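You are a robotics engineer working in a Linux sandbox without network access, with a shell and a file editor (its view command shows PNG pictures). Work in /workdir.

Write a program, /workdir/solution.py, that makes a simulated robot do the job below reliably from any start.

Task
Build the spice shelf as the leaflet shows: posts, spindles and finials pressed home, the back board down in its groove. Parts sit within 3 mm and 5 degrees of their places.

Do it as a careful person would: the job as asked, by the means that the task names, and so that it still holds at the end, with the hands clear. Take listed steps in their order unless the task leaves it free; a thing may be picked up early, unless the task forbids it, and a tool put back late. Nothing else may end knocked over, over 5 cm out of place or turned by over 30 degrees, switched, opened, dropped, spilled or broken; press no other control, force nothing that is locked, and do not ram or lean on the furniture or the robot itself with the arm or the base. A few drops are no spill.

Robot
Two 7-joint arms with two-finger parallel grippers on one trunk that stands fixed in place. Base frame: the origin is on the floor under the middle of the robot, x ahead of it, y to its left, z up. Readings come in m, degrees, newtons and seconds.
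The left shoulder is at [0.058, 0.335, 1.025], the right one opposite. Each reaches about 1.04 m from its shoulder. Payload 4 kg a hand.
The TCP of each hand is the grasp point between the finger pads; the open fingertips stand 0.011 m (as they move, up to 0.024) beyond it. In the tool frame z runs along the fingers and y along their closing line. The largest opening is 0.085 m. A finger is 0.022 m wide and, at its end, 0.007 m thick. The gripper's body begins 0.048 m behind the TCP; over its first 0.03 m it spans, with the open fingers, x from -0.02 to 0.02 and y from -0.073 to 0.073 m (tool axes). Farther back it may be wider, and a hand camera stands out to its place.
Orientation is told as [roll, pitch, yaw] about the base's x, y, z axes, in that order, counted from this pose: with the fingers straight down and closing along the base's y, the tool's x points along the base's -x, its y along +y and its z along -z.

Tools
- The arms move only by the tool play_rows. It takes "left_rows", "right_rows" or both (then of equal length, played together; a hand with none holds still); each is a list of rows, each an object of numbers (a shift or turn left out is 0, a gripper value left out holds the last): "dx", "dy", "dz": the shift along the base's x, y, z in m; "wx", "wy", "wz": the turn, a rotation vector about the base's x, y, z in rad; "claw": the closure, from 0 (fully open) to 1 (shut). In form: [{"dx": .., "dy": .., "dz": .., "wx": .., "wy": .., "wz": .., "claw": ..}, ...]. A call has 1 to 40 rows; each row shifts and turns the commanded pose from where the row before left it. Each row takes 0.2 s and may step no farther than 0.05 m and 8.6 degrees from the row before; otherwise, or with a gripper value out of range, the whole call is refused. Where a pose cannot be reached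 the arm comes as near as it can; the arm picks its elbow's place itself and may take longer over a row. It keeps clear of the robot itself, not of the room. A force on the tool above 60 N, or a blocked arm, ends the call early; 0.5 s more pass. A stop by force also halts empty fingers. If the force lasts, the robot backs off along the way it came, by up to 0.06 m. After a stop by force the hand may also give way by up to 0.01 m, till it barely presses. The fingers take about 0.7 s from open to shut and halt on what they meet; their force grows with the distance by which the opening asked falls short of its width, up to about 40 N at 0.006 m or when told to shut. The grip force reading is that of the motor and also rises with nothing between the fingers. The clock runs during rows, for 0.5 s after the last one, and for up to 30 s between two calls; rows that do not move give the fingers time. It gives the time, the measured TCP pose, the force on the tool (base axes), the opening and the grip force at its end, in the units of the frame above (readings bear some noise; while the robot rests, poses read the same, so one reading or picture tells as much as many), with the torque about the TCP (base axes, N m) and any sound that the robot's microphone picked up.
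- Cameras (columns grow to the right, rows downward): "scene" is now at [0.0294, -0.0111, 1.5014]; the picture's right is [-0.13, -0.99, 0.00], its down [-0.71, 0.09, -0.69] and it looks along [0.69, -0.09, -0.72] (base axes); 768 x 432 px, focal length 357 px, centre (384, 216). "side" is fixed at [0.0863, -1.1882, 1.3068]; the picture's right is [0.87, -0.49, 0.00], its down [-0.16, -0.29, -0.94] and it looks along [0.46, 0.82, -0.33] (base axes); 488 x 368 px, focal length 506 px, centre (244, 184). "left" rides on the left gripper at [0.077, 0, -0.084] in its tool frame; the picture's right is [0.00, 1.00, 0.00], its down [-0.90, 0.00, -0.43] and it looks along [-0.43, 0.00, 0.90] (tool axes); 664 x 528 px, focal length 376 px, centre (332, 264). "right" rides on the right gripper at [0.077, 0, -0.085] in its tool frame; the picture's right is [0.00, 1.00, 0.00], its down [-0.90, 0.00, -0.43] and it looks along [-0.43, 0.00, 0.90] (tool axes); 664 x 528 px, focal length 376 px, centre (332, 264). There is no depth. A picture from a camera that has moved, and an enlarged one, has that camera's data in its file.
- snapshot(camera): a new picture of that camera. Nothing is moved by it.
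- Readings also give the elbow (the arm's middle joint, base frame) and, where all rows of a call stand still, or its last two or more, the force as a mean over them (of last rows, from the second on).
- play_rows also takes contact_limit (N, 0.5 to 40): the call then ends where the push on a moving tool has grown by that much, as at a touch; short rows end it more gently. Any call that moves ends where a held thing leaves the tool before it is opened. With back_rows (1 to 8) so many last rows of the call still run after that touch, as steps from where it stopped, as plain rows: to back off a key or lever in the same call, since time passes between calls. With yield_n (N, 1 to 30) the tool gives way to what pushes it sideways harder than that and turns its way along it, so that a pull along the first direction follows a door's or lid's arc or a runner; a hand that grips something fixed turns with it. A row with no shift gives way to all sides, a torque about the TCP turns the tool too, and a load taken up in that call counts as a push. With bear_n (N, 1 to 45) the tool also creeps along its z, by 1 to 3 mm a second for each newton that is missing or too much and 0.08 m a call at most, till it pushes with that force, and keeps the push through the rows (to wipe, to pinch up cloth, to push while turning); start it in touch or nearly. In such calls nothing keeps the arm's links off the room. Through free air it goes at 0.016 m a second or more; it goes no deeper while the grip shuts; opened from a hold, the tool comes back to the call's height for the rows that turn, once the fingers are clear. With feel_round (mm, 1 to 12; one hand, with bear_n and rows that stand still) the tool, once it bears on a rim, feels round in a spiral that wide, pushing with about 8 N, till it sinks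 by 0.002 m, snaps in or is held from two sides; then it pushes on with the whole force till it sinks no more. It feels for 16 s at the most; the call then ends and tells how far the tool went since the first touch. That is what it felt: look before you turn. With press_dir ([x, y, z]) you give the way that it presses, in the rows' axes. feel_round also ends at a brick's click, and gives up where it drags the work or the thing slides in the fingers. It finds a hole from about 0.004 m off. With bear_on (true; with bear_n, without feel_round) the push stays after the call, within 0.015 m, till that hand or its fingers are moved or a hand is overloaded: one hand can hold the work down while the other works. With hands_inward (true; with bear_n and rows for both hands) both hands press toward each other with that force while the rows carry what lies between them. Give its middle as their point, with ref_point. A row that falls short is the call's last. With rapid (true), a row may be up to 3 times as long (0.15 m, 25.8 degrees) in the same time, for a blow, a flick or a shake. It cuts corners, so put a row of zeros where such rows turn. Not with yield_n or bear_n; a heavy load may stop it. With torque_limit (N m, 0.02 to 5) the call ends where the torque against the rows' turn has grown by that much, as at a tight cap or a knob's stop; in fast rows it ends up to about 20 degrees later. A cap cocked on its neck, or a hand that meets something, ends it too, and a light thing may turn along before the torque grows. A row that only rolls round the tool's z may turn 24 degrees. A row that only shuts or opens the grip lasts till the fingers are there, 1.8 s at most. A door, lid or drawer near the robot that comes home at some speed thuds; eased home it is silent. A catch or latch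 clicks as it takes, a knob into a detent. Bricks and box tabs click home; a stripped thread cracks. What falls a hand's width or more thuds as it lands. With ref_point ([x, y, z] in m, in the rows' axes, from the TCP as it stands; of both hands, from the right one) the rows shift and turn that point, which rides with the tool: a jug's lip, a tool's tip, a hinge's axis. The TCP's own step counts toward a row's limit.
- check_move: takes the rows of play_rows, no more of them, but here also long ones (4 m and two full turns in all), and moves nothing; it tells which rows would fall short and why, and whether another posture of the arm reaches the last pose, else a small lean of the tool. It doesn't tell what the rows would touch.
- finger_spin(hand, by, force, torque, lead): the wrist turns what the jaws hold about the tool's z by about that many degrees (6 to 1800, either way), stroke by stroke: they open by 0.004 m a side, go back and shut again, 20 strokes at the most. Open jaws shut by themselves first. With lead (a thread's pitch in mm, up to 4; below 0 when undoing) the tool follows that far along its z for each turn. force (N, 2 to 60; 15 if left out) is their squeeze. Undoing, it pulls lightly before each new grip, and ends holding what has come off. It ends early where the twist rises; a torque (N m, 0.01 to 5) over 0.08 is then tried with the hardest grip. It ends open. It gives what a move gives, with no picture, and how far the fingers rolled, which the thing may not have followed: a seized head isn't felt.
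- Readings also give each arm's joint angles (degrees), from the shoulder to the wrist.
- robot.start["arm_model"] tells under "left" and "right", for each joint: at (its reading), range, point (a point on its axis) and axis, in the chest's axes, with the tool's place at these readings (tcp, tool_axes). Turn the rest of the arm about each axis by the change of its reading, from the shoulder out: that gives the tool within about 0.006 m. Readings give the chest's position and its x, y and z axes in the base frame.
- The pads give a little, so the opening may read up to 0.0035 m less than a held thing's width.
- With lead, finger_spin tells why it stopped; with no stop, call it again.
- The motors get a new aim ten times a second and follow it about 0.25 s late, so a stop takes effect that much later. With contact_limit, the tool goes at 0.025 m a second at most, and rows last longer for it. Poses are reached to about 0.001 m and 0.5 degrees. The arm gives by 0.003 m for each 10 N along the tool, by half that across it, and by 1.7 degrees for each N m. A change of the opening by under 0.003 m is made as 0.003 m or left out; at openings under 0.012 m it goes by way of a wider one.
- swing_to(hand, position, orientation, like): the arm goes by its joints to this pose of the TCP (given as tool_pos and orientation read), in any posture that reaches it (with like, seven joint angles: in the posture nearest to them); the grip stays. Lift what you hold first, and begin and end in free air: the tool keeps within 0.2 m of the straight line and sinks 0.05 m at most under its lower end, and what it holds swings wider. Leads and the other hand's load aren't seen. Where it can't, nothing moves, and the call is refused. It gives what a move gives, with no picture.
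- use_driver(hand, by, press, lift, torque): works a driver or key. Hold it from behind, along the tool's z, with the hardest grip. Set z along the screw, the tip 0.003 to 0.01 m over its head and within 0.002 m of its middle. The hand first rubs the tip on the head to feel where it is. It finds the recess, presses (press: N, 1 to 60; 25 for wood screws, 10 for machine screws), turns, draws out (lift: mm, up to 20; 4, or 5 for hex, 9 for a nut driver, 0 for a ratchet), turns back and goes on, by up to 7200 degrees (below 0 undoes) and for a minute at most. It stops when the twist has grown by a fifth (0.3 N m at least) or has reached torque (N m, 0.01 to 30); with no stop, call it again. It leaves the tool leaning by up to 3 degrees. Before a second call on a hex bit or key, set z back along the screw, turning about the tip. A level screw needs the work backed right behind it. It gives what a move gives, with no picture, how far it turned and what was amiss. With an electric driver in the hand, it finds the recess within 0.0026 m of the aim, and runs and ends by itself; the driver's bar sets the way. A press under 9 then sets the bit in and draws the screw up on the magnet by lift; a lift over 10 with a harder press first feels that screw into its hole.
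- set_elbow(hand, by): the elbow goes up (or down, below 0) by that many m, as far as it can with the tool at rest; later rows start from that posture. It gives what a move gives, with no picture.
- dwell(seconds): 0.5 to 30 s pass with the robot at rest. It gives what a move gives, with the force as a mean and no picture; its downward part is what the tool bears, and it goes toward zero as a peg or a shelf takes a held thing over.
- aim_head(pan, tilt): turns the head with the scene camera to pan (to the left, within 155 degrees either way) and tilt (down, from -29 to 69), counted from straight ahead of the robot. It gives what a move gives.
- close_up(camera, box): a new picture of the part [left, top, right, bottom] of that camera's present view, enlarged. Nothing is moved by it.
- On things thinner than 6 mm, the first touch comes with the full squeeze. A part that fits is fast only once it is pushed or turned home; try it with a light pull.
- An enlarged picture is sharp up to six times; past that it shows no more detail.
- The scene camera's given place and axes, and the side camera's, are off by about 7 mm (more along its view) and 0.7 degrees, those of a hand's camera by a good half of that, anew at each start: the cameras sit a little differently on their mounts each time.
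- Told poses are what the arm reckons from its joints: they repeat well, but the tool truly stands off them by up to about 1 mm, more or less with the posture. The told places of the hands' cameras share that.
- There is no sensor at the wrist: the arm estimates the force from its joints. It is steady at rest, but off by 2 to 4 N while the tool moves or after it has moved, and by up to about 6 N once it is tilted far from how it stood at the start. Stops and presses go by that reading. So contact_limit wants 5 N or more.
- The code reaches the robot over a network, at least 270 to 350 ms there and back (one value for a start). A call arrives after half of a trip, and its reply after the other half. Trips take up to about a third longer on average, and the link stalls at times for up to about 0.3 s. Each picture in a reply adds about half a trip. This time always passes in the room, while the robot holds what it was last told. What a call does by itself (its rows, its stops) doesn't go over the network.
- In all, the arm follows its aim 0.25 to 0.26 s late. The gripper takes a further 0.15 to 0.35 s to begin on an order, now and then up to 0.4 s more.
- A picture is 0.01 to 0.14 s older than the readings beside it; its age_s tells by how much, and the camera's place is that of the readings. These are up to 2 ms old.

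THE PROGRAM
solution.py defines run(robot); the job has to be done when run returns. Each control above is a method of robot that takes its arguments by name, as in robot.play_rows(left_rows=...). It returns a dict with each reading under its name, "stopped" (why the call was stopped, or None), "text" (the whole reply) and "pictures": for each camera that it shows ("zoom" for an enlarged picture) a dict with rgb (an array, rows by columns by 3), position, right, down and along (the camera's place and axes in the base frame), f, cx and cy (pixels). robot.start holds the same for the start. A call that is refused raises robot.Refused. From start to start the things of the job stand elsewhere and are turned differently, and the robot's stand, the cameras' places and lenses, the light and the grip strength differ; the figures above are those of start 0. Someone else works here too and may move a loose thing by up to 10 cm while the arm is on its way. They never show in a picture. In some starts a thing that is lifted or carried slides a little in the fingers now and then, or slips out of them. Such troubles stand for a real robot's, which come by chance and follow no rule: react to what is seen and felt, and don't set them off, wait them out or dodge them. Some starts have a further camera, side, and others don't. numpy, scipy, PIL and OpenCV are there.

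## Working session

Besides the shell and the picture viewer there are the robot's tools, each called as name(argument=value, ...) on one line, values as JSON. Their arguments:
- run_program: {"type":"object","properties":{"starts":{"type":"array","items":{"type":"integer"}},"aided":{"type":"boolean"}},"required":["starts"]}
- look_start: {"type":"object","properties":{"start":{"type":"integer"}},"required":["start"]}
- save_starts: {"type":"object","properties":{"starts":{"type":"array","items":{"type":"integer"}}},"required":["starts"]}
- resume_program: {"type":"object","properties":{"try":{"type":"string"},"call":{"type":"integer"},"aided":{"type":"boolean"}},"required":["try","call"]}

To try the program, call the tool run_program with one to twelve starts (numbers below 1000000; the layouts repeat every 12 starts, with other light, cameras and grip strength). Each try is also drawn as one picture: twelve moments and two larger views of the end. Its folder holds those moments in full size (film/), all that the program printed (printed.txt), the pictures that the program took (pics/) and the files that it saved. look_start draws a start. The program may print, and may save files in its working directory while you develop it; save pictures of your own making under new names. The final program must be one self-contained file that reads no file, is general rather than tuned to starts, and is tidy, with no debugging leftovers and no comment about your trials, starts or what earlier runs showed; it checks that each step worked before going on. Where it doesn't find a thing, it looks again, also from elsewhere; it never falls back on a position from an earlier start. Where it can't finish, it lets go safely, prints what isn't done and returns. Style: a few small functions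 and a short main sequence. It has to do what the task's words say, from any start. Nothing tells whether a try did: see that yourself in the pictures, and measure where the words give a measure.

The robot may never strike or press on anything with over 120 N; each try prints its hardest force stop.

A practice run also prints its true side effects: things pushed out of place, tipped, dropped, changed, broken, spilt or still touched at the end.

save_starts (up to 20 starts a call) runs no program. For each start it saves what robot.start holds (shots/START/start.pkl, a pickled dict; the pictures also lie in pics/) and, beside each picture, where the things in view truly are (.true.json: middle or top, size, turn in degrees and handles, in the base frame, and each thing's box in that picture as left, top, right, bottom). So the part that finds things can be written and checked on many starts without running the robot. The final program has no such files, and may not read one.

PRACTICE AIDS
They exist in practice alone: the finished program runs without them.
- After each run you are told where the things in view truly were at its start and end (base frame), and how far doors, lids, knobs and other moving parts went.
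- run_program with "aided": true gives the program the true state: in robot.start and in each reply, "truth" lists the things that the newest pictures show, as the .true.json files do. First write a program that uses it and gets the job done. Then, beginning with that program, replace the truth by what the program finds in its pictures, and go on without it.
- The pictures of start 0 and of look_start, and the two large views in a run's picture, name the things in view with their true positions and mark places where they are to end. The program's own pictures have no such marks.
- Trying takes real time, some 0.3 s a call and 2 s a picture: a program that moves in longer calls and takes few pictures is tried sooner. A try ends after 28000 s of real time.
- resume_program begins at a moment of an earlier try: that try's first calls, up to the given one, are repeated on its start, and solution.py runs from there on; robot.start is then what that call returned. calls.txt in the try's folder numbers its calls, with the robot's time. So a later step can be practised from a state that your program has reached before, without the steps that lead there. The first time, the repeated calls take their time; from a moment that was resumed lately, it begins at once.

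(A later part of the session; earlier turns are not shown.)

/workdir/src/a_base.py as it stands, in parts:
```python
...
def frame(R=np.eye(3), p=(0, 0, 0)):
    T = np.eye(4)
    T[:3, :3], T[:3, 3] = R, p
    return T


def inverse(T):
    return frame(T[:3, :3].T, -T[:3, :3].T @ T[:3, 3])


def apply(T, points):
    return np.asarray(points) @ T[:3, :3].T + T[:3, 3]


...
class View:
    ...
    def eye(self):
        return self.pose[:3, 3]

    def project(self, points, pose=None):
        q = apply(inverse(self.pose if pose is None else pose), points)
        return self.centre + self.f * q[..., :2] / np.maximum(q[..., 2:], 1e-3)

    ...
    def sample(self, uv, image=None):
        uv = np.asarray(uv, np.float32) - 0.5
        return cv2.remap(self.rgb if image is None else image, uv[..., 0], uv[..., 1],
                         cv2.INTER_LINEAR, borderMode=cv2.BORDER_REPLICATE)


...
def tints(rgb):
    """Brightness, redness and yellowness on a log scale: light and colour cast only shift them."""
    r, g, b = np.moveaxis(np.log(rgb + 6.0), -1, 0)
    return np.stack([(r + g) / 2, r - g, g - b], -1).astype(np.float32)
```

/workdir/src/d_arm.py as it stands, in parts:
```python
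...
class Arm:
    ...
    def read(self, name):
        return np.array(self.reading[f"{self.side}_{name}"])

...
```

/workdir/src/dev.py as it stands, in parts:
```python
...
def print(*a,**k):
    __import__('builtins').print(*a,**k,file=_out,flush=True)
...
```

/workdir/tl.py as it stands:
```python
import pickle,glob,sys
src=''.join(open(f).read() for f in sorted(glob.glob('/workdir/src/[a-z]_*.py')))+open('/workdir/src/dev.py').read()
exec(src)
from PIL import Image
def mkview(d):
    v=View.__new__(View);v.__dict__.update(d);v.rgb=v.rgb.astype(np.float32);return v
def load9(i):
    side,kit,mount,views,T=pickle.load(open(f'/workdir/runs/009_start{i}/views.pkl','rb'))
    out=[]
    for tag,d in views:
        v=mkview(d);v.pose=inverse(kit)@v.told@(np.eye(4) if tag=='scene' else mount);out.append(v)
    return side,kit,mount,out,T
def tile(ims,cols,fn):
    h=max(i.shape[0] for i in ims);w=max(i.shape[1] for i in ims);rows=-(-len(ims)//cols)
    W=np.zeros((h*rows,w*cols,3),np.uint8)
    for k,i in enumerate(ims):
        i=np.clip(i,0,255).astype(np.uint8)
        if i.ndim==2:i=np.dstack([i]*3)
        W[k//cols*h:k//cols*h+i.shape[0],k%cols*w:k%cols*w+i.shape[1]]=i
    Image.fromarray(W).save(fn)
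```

View /tmp/m1.png

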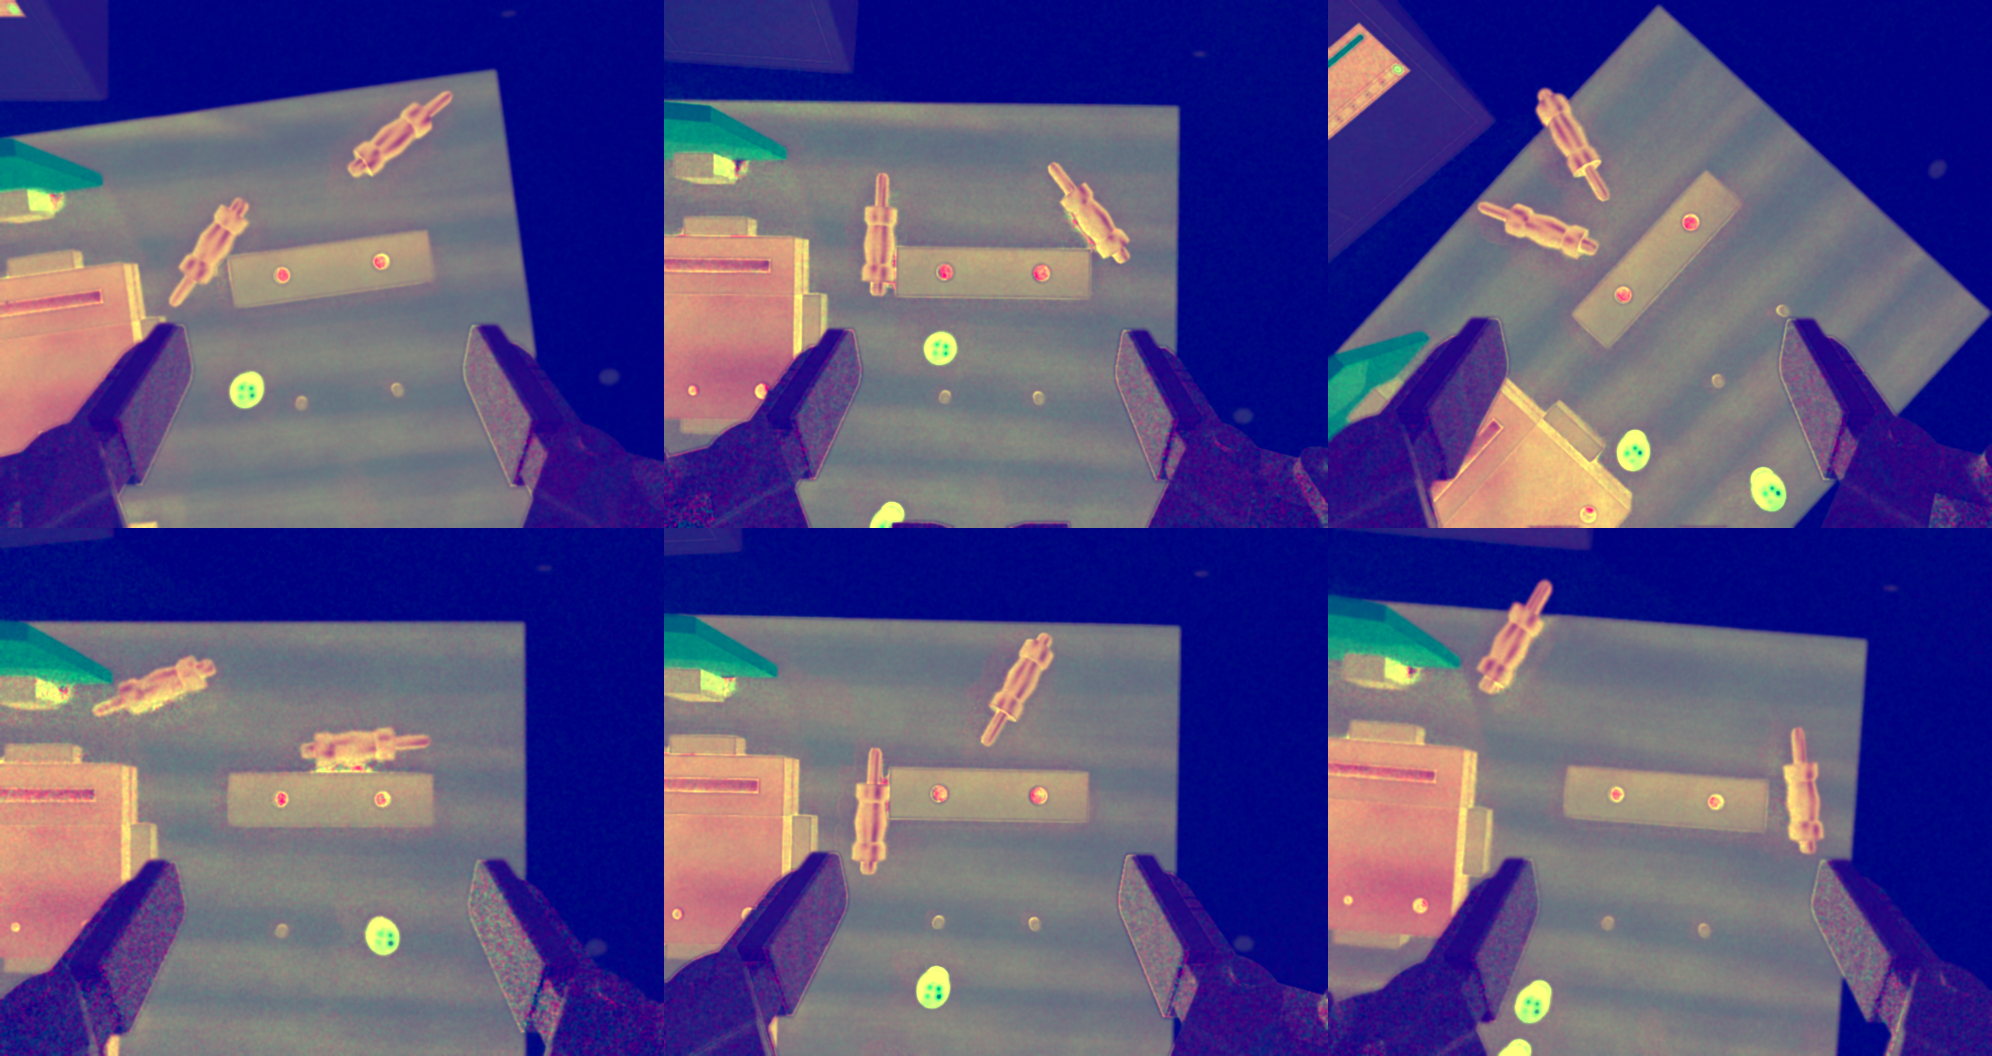

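View /tmp/m2.png

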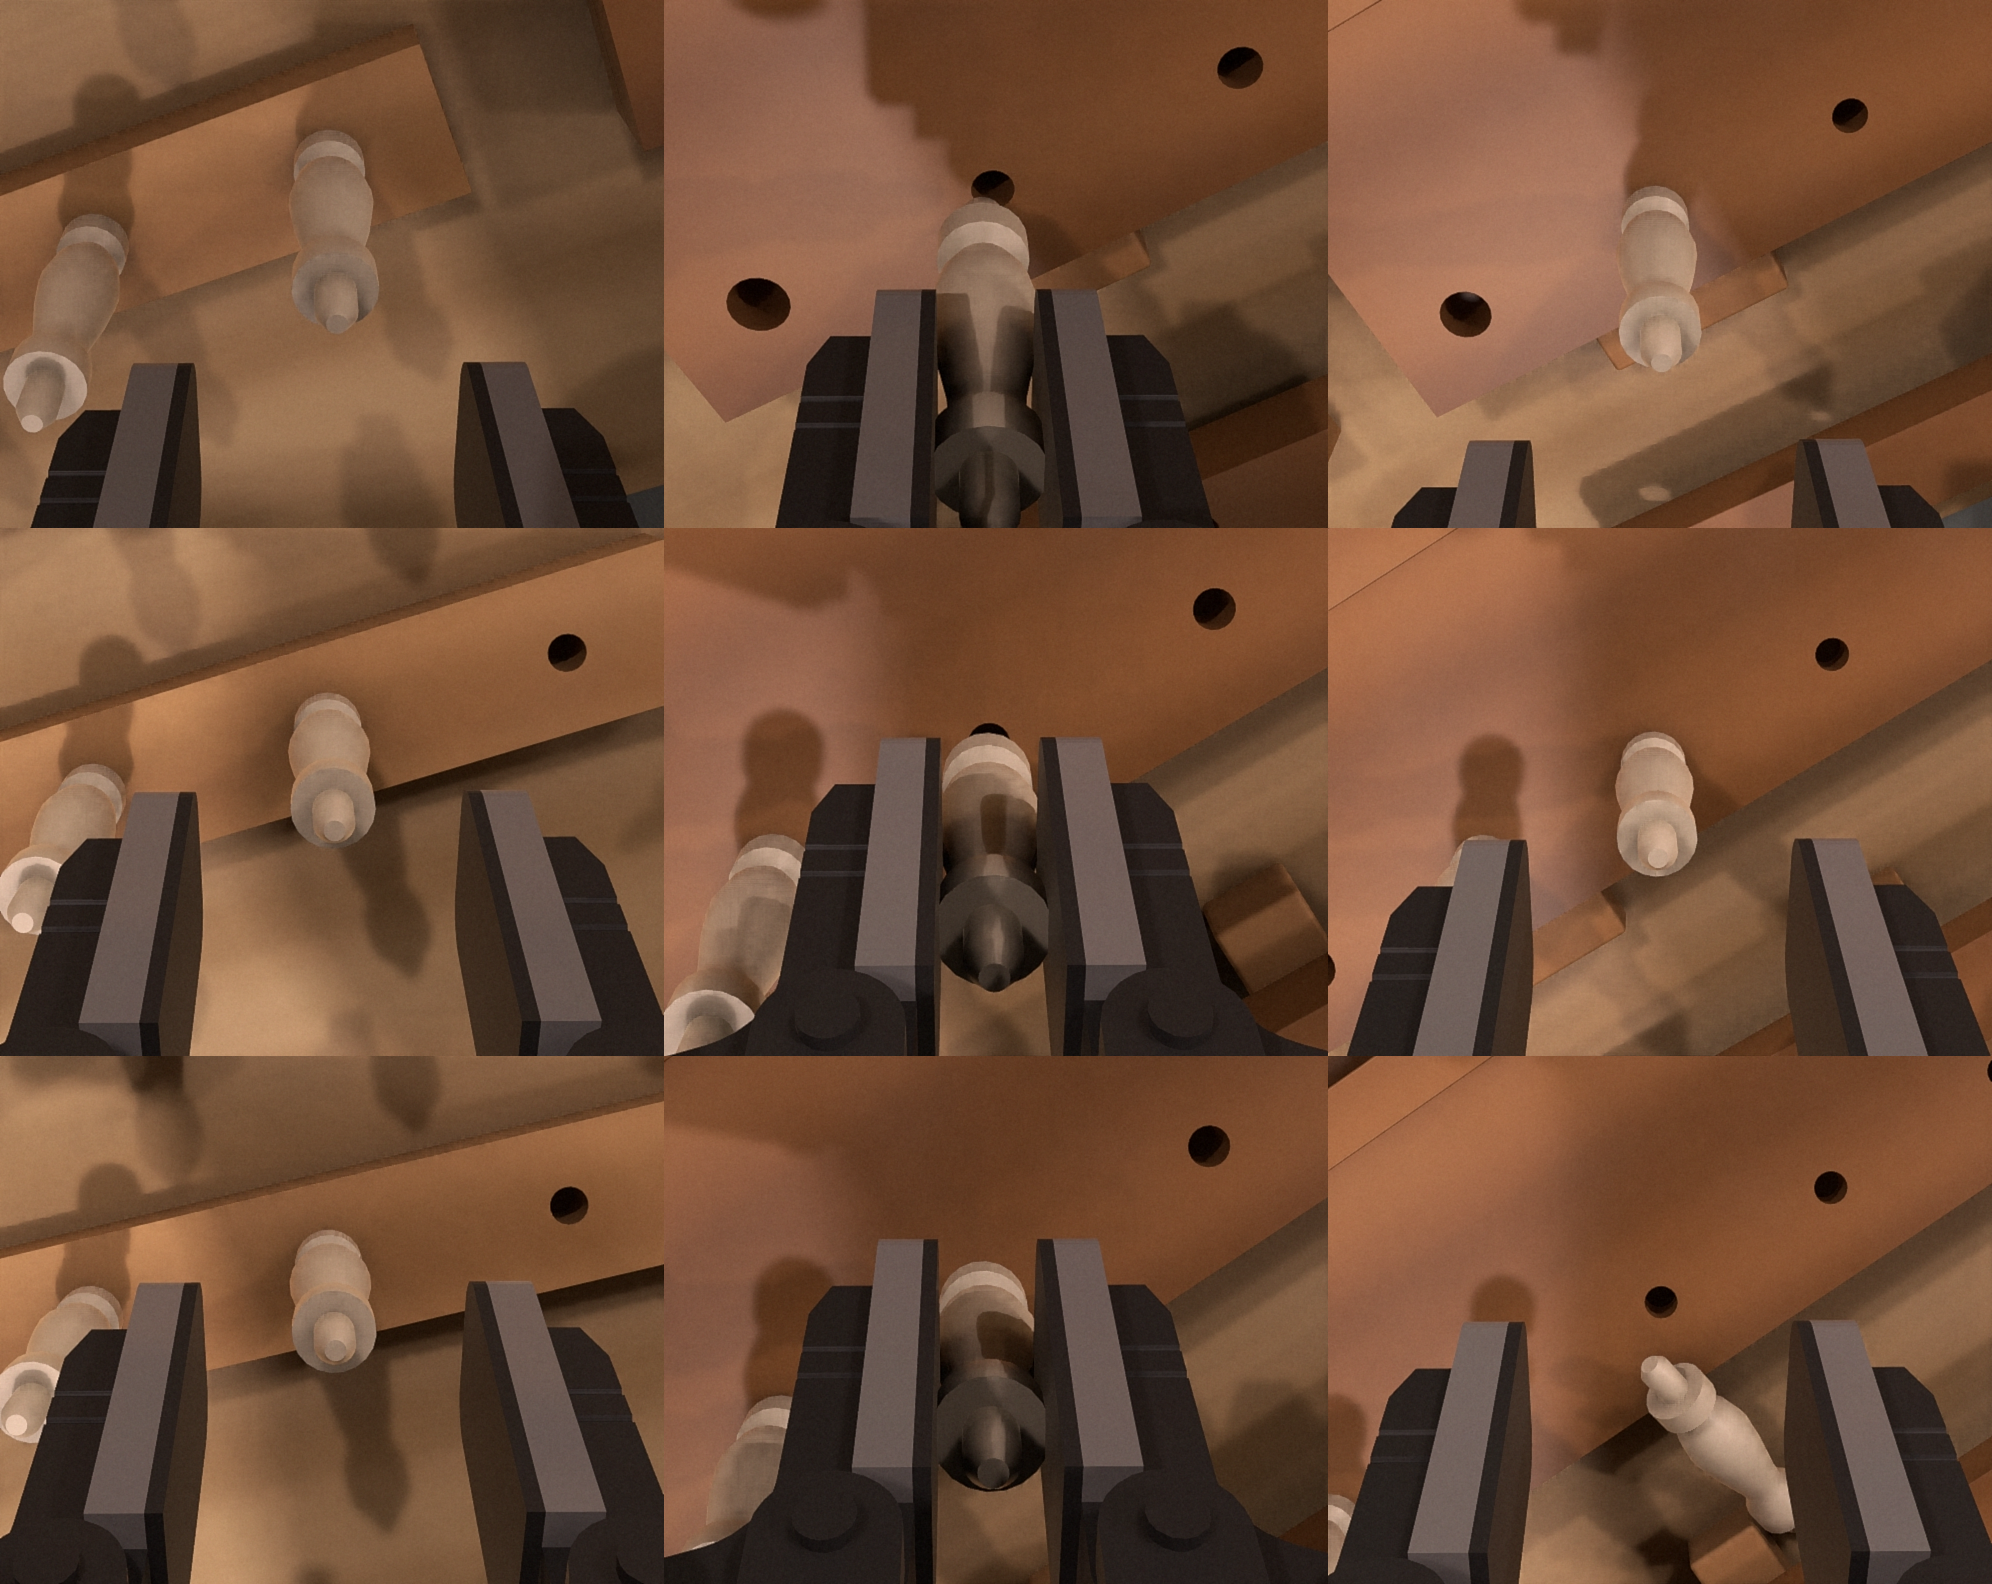

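```bash
cd /workdir && cat > /tmp/t.py <<'E'
exec(open('/workdir/tl.py').read())
from scipy.optimize import minimize
kit,mount=pickle.load(open('/workdir/runs/007_start0/left.pkl','rb'))
V=pickle.load(open('/workdir/runs/007_start0/views.pkl','rb'))
def rings(prof):
    a=np.linspace(0,2*np.pi,32,endpoint=False);s,r=np.array(prof).T/1000
    return np.stack([r[:,None]*np.cos(a),r[:,None]*np.sin(a),s[:,None]+0*a],-1)
def sym(h): return h+[(63-s,r) for s,r in h[::-1]]
prof=sym([(0,1.5),(2,3),(9,3),(9,6.5),(14,6.5),(17,4.8),(24,6),(31.5,6.5)])
ims=[]
for k,p in ((0,(-.04,.232,-.015)),(0,(-.04,.278,-.015)),(6,(-.038,.12,-.009)),(3,None),(4,None)):
    t,pose,d=V[k];v=mkview(d)
    im=v.rgb.copy()*1.3
    if p is None:
        rel=inverse(V[2][1])@frame(np.eye(3),(-.04,.232,-.015));P=pose@rel
    else: P=frame(np.eye(3),p)
    uv=v.project(apply(P,rings(prof)));c=uv.reshape(-1,2).mean(0)
    S=3;M=np.array([[S,0,300-S*(c[0]-.5)],[0,S,450-S*(c[1]-.5)]])
    im=np.clip(cv2.warpAffine(im,M,(600,900),flags=cv2.INTER_CUBIC),0,255).astype(np.uint8)
    for r in uv: cv2.polylines(im,[(((r-c)*S+(300,450))*16).astype(np.int32)],True,(0,255,0),1,cv2.LINE_AA,4)
    ims.append(im)
    tt=tints(cv2.GaussianBlur(v.rgb,(0,0),2));print(v.sample(v.project(apply(P,[[[0,0,s] for s in (.012,.02,.03,.04,.052,.06)]])),tt))
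tile(ims[:3]+ims[4:],4,'/tmp/m1.png')
v=mkview(V[0][2]);print(np.median(tints(v.rgb)[20:60,20:200].reshape(-1,3),0))
E
python3 /tmp/t.py
```

```text
[[[4.8152 0.2399 0.2133]
  [4.9033 0.2214 0.2023]
  [4.9221 0.2153 0.2017]
  [4.8495 0.2336 0.2085]
  [4.9051 0.2106 0.2015]
  [4.8512 0.1952 0.1626]]]
[[[4.7236 0.2643 0.2331]
  [4.833  0.2392 0.2172]
  [4.8757 0.2267 0.21  ]
  [4.7638 0.2651 0.2457]
  [4.8488 0.2145 0.1898]
  [5.0597 0.1771 0.1677]]]
[[[4.974  0.2192 0.1918]
  [5.0639 0.2062 0.1868]
  [5.1003 0.201  0.1862]
  [5.0553 0.2151 0.1968]
  [5.1661 0.1914 0.1805]
  [5.2213 0.1816 0.1528]]]
[[[4.9987 0.2167 0.212 ]
  [5.0587 0.2037 0.1972]
  [4.753  0.2317 0.2019]
  [4.5127 0.2425 0.2277]
  [4.3565 0.207  0.1896]
  [4.3954 0.1924 0.1621]]]
[[[4.8291 0.2354 0.1971]
  [4.9282 0.2135 0.1933]
  [4.8273 0.2176 0.1865]
  [4.2695 0.2515 0.2266]
  [4.1541 0.1996 0.2047]
  [4.2888 0.2032 0.1667]]]
[4.8567 0.2985 0.3111]
```

View /tmp/m1.png

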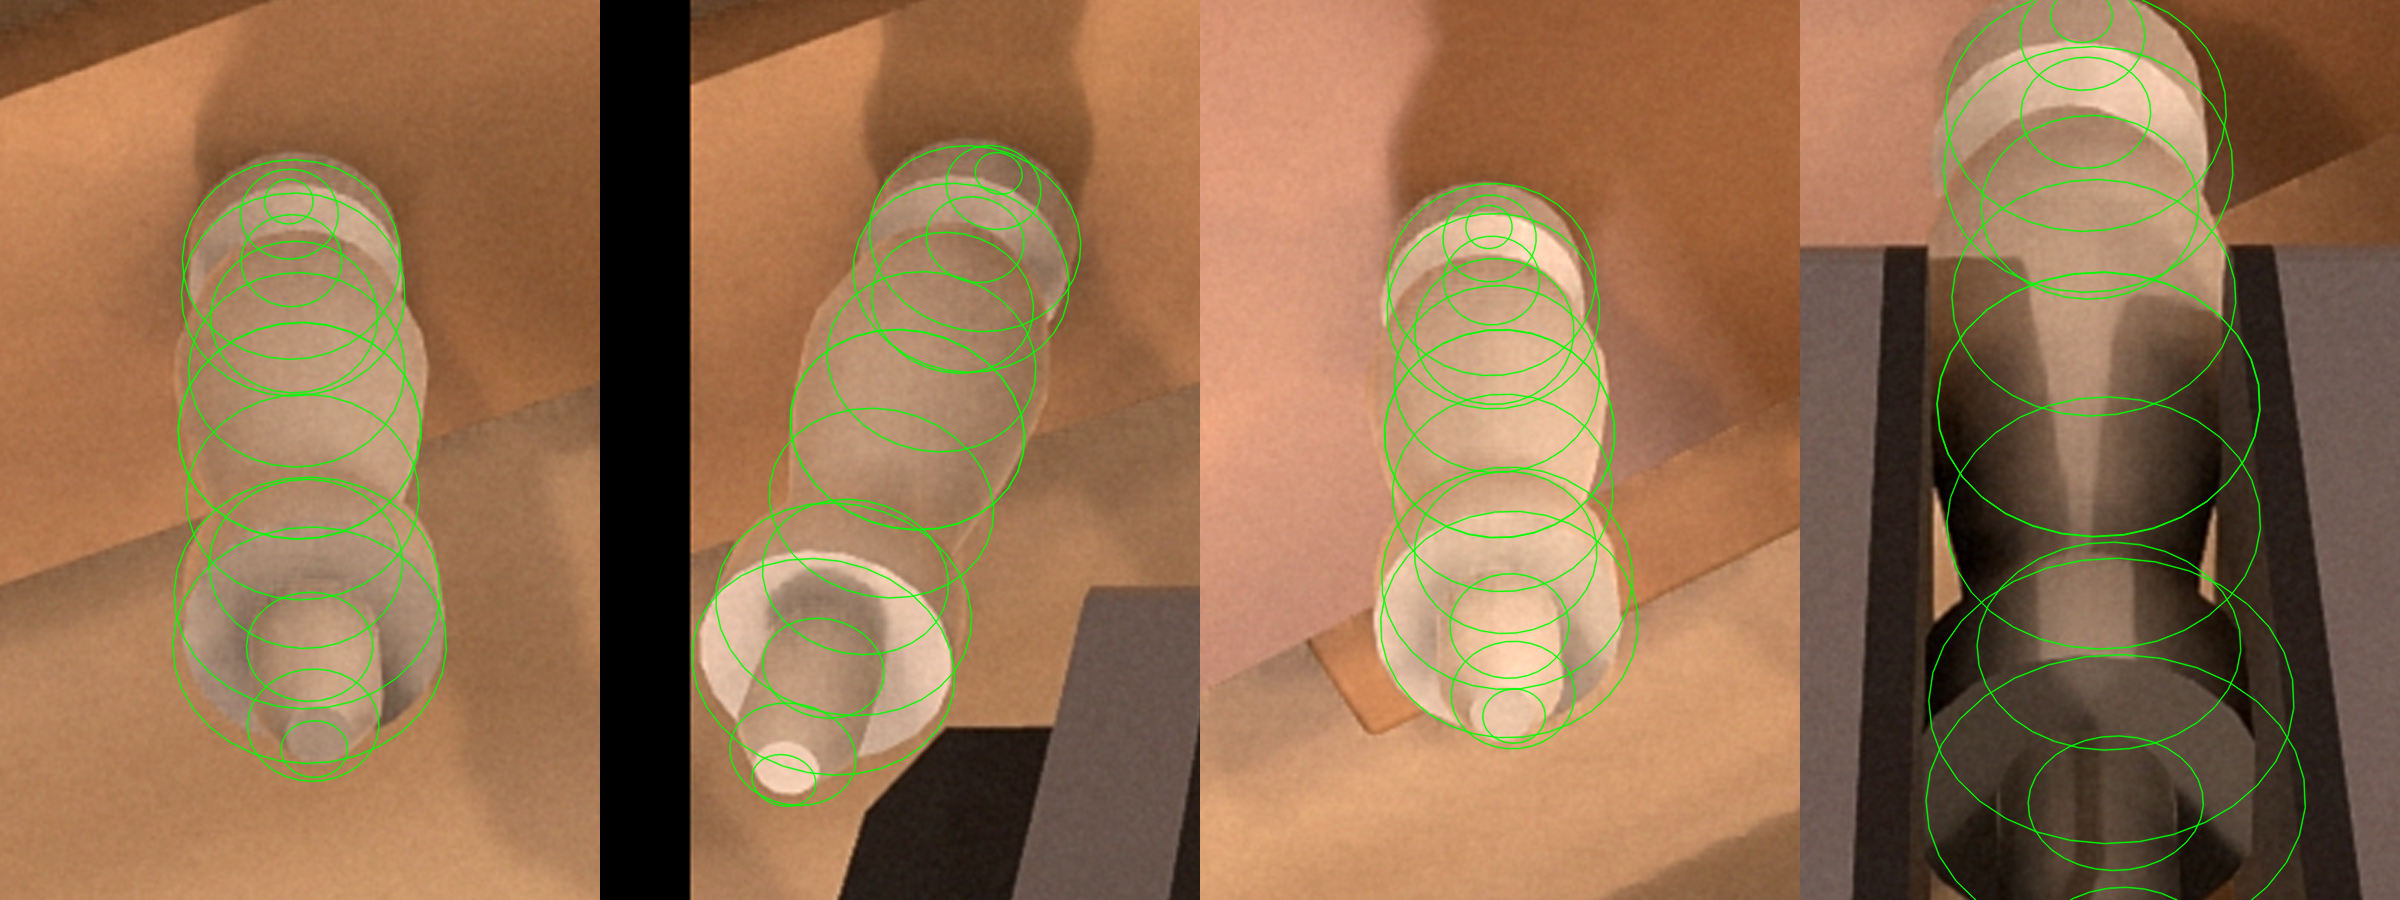

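```bash
cd /workdir && cat > /tmp/t.py <<'E'
exec(open('/workdir/tl.py').read())
import json
im=np.array(Image.open('runs/008_start1/pics/059_zoom.png').convert('RGB'))
c=im[170:290,0:140];a=cv2.resize(c,None,fx=7,fy=7,interpolation=cv2.INTER_CUBIC)
V=pickle.load(open('/workdir/runs/007_start0/views.pkl','rb'))
b=cv2.resize(V[-1][2]['rgb'][280:500,290:490],None,fx=3.8,fy=3.8,interpolation=cv2.INTER_CUBIC)
tile([a,b],2,'/tmp/m1.png')
E
python3 /tmp/t.py
```

```text
(no output)
```

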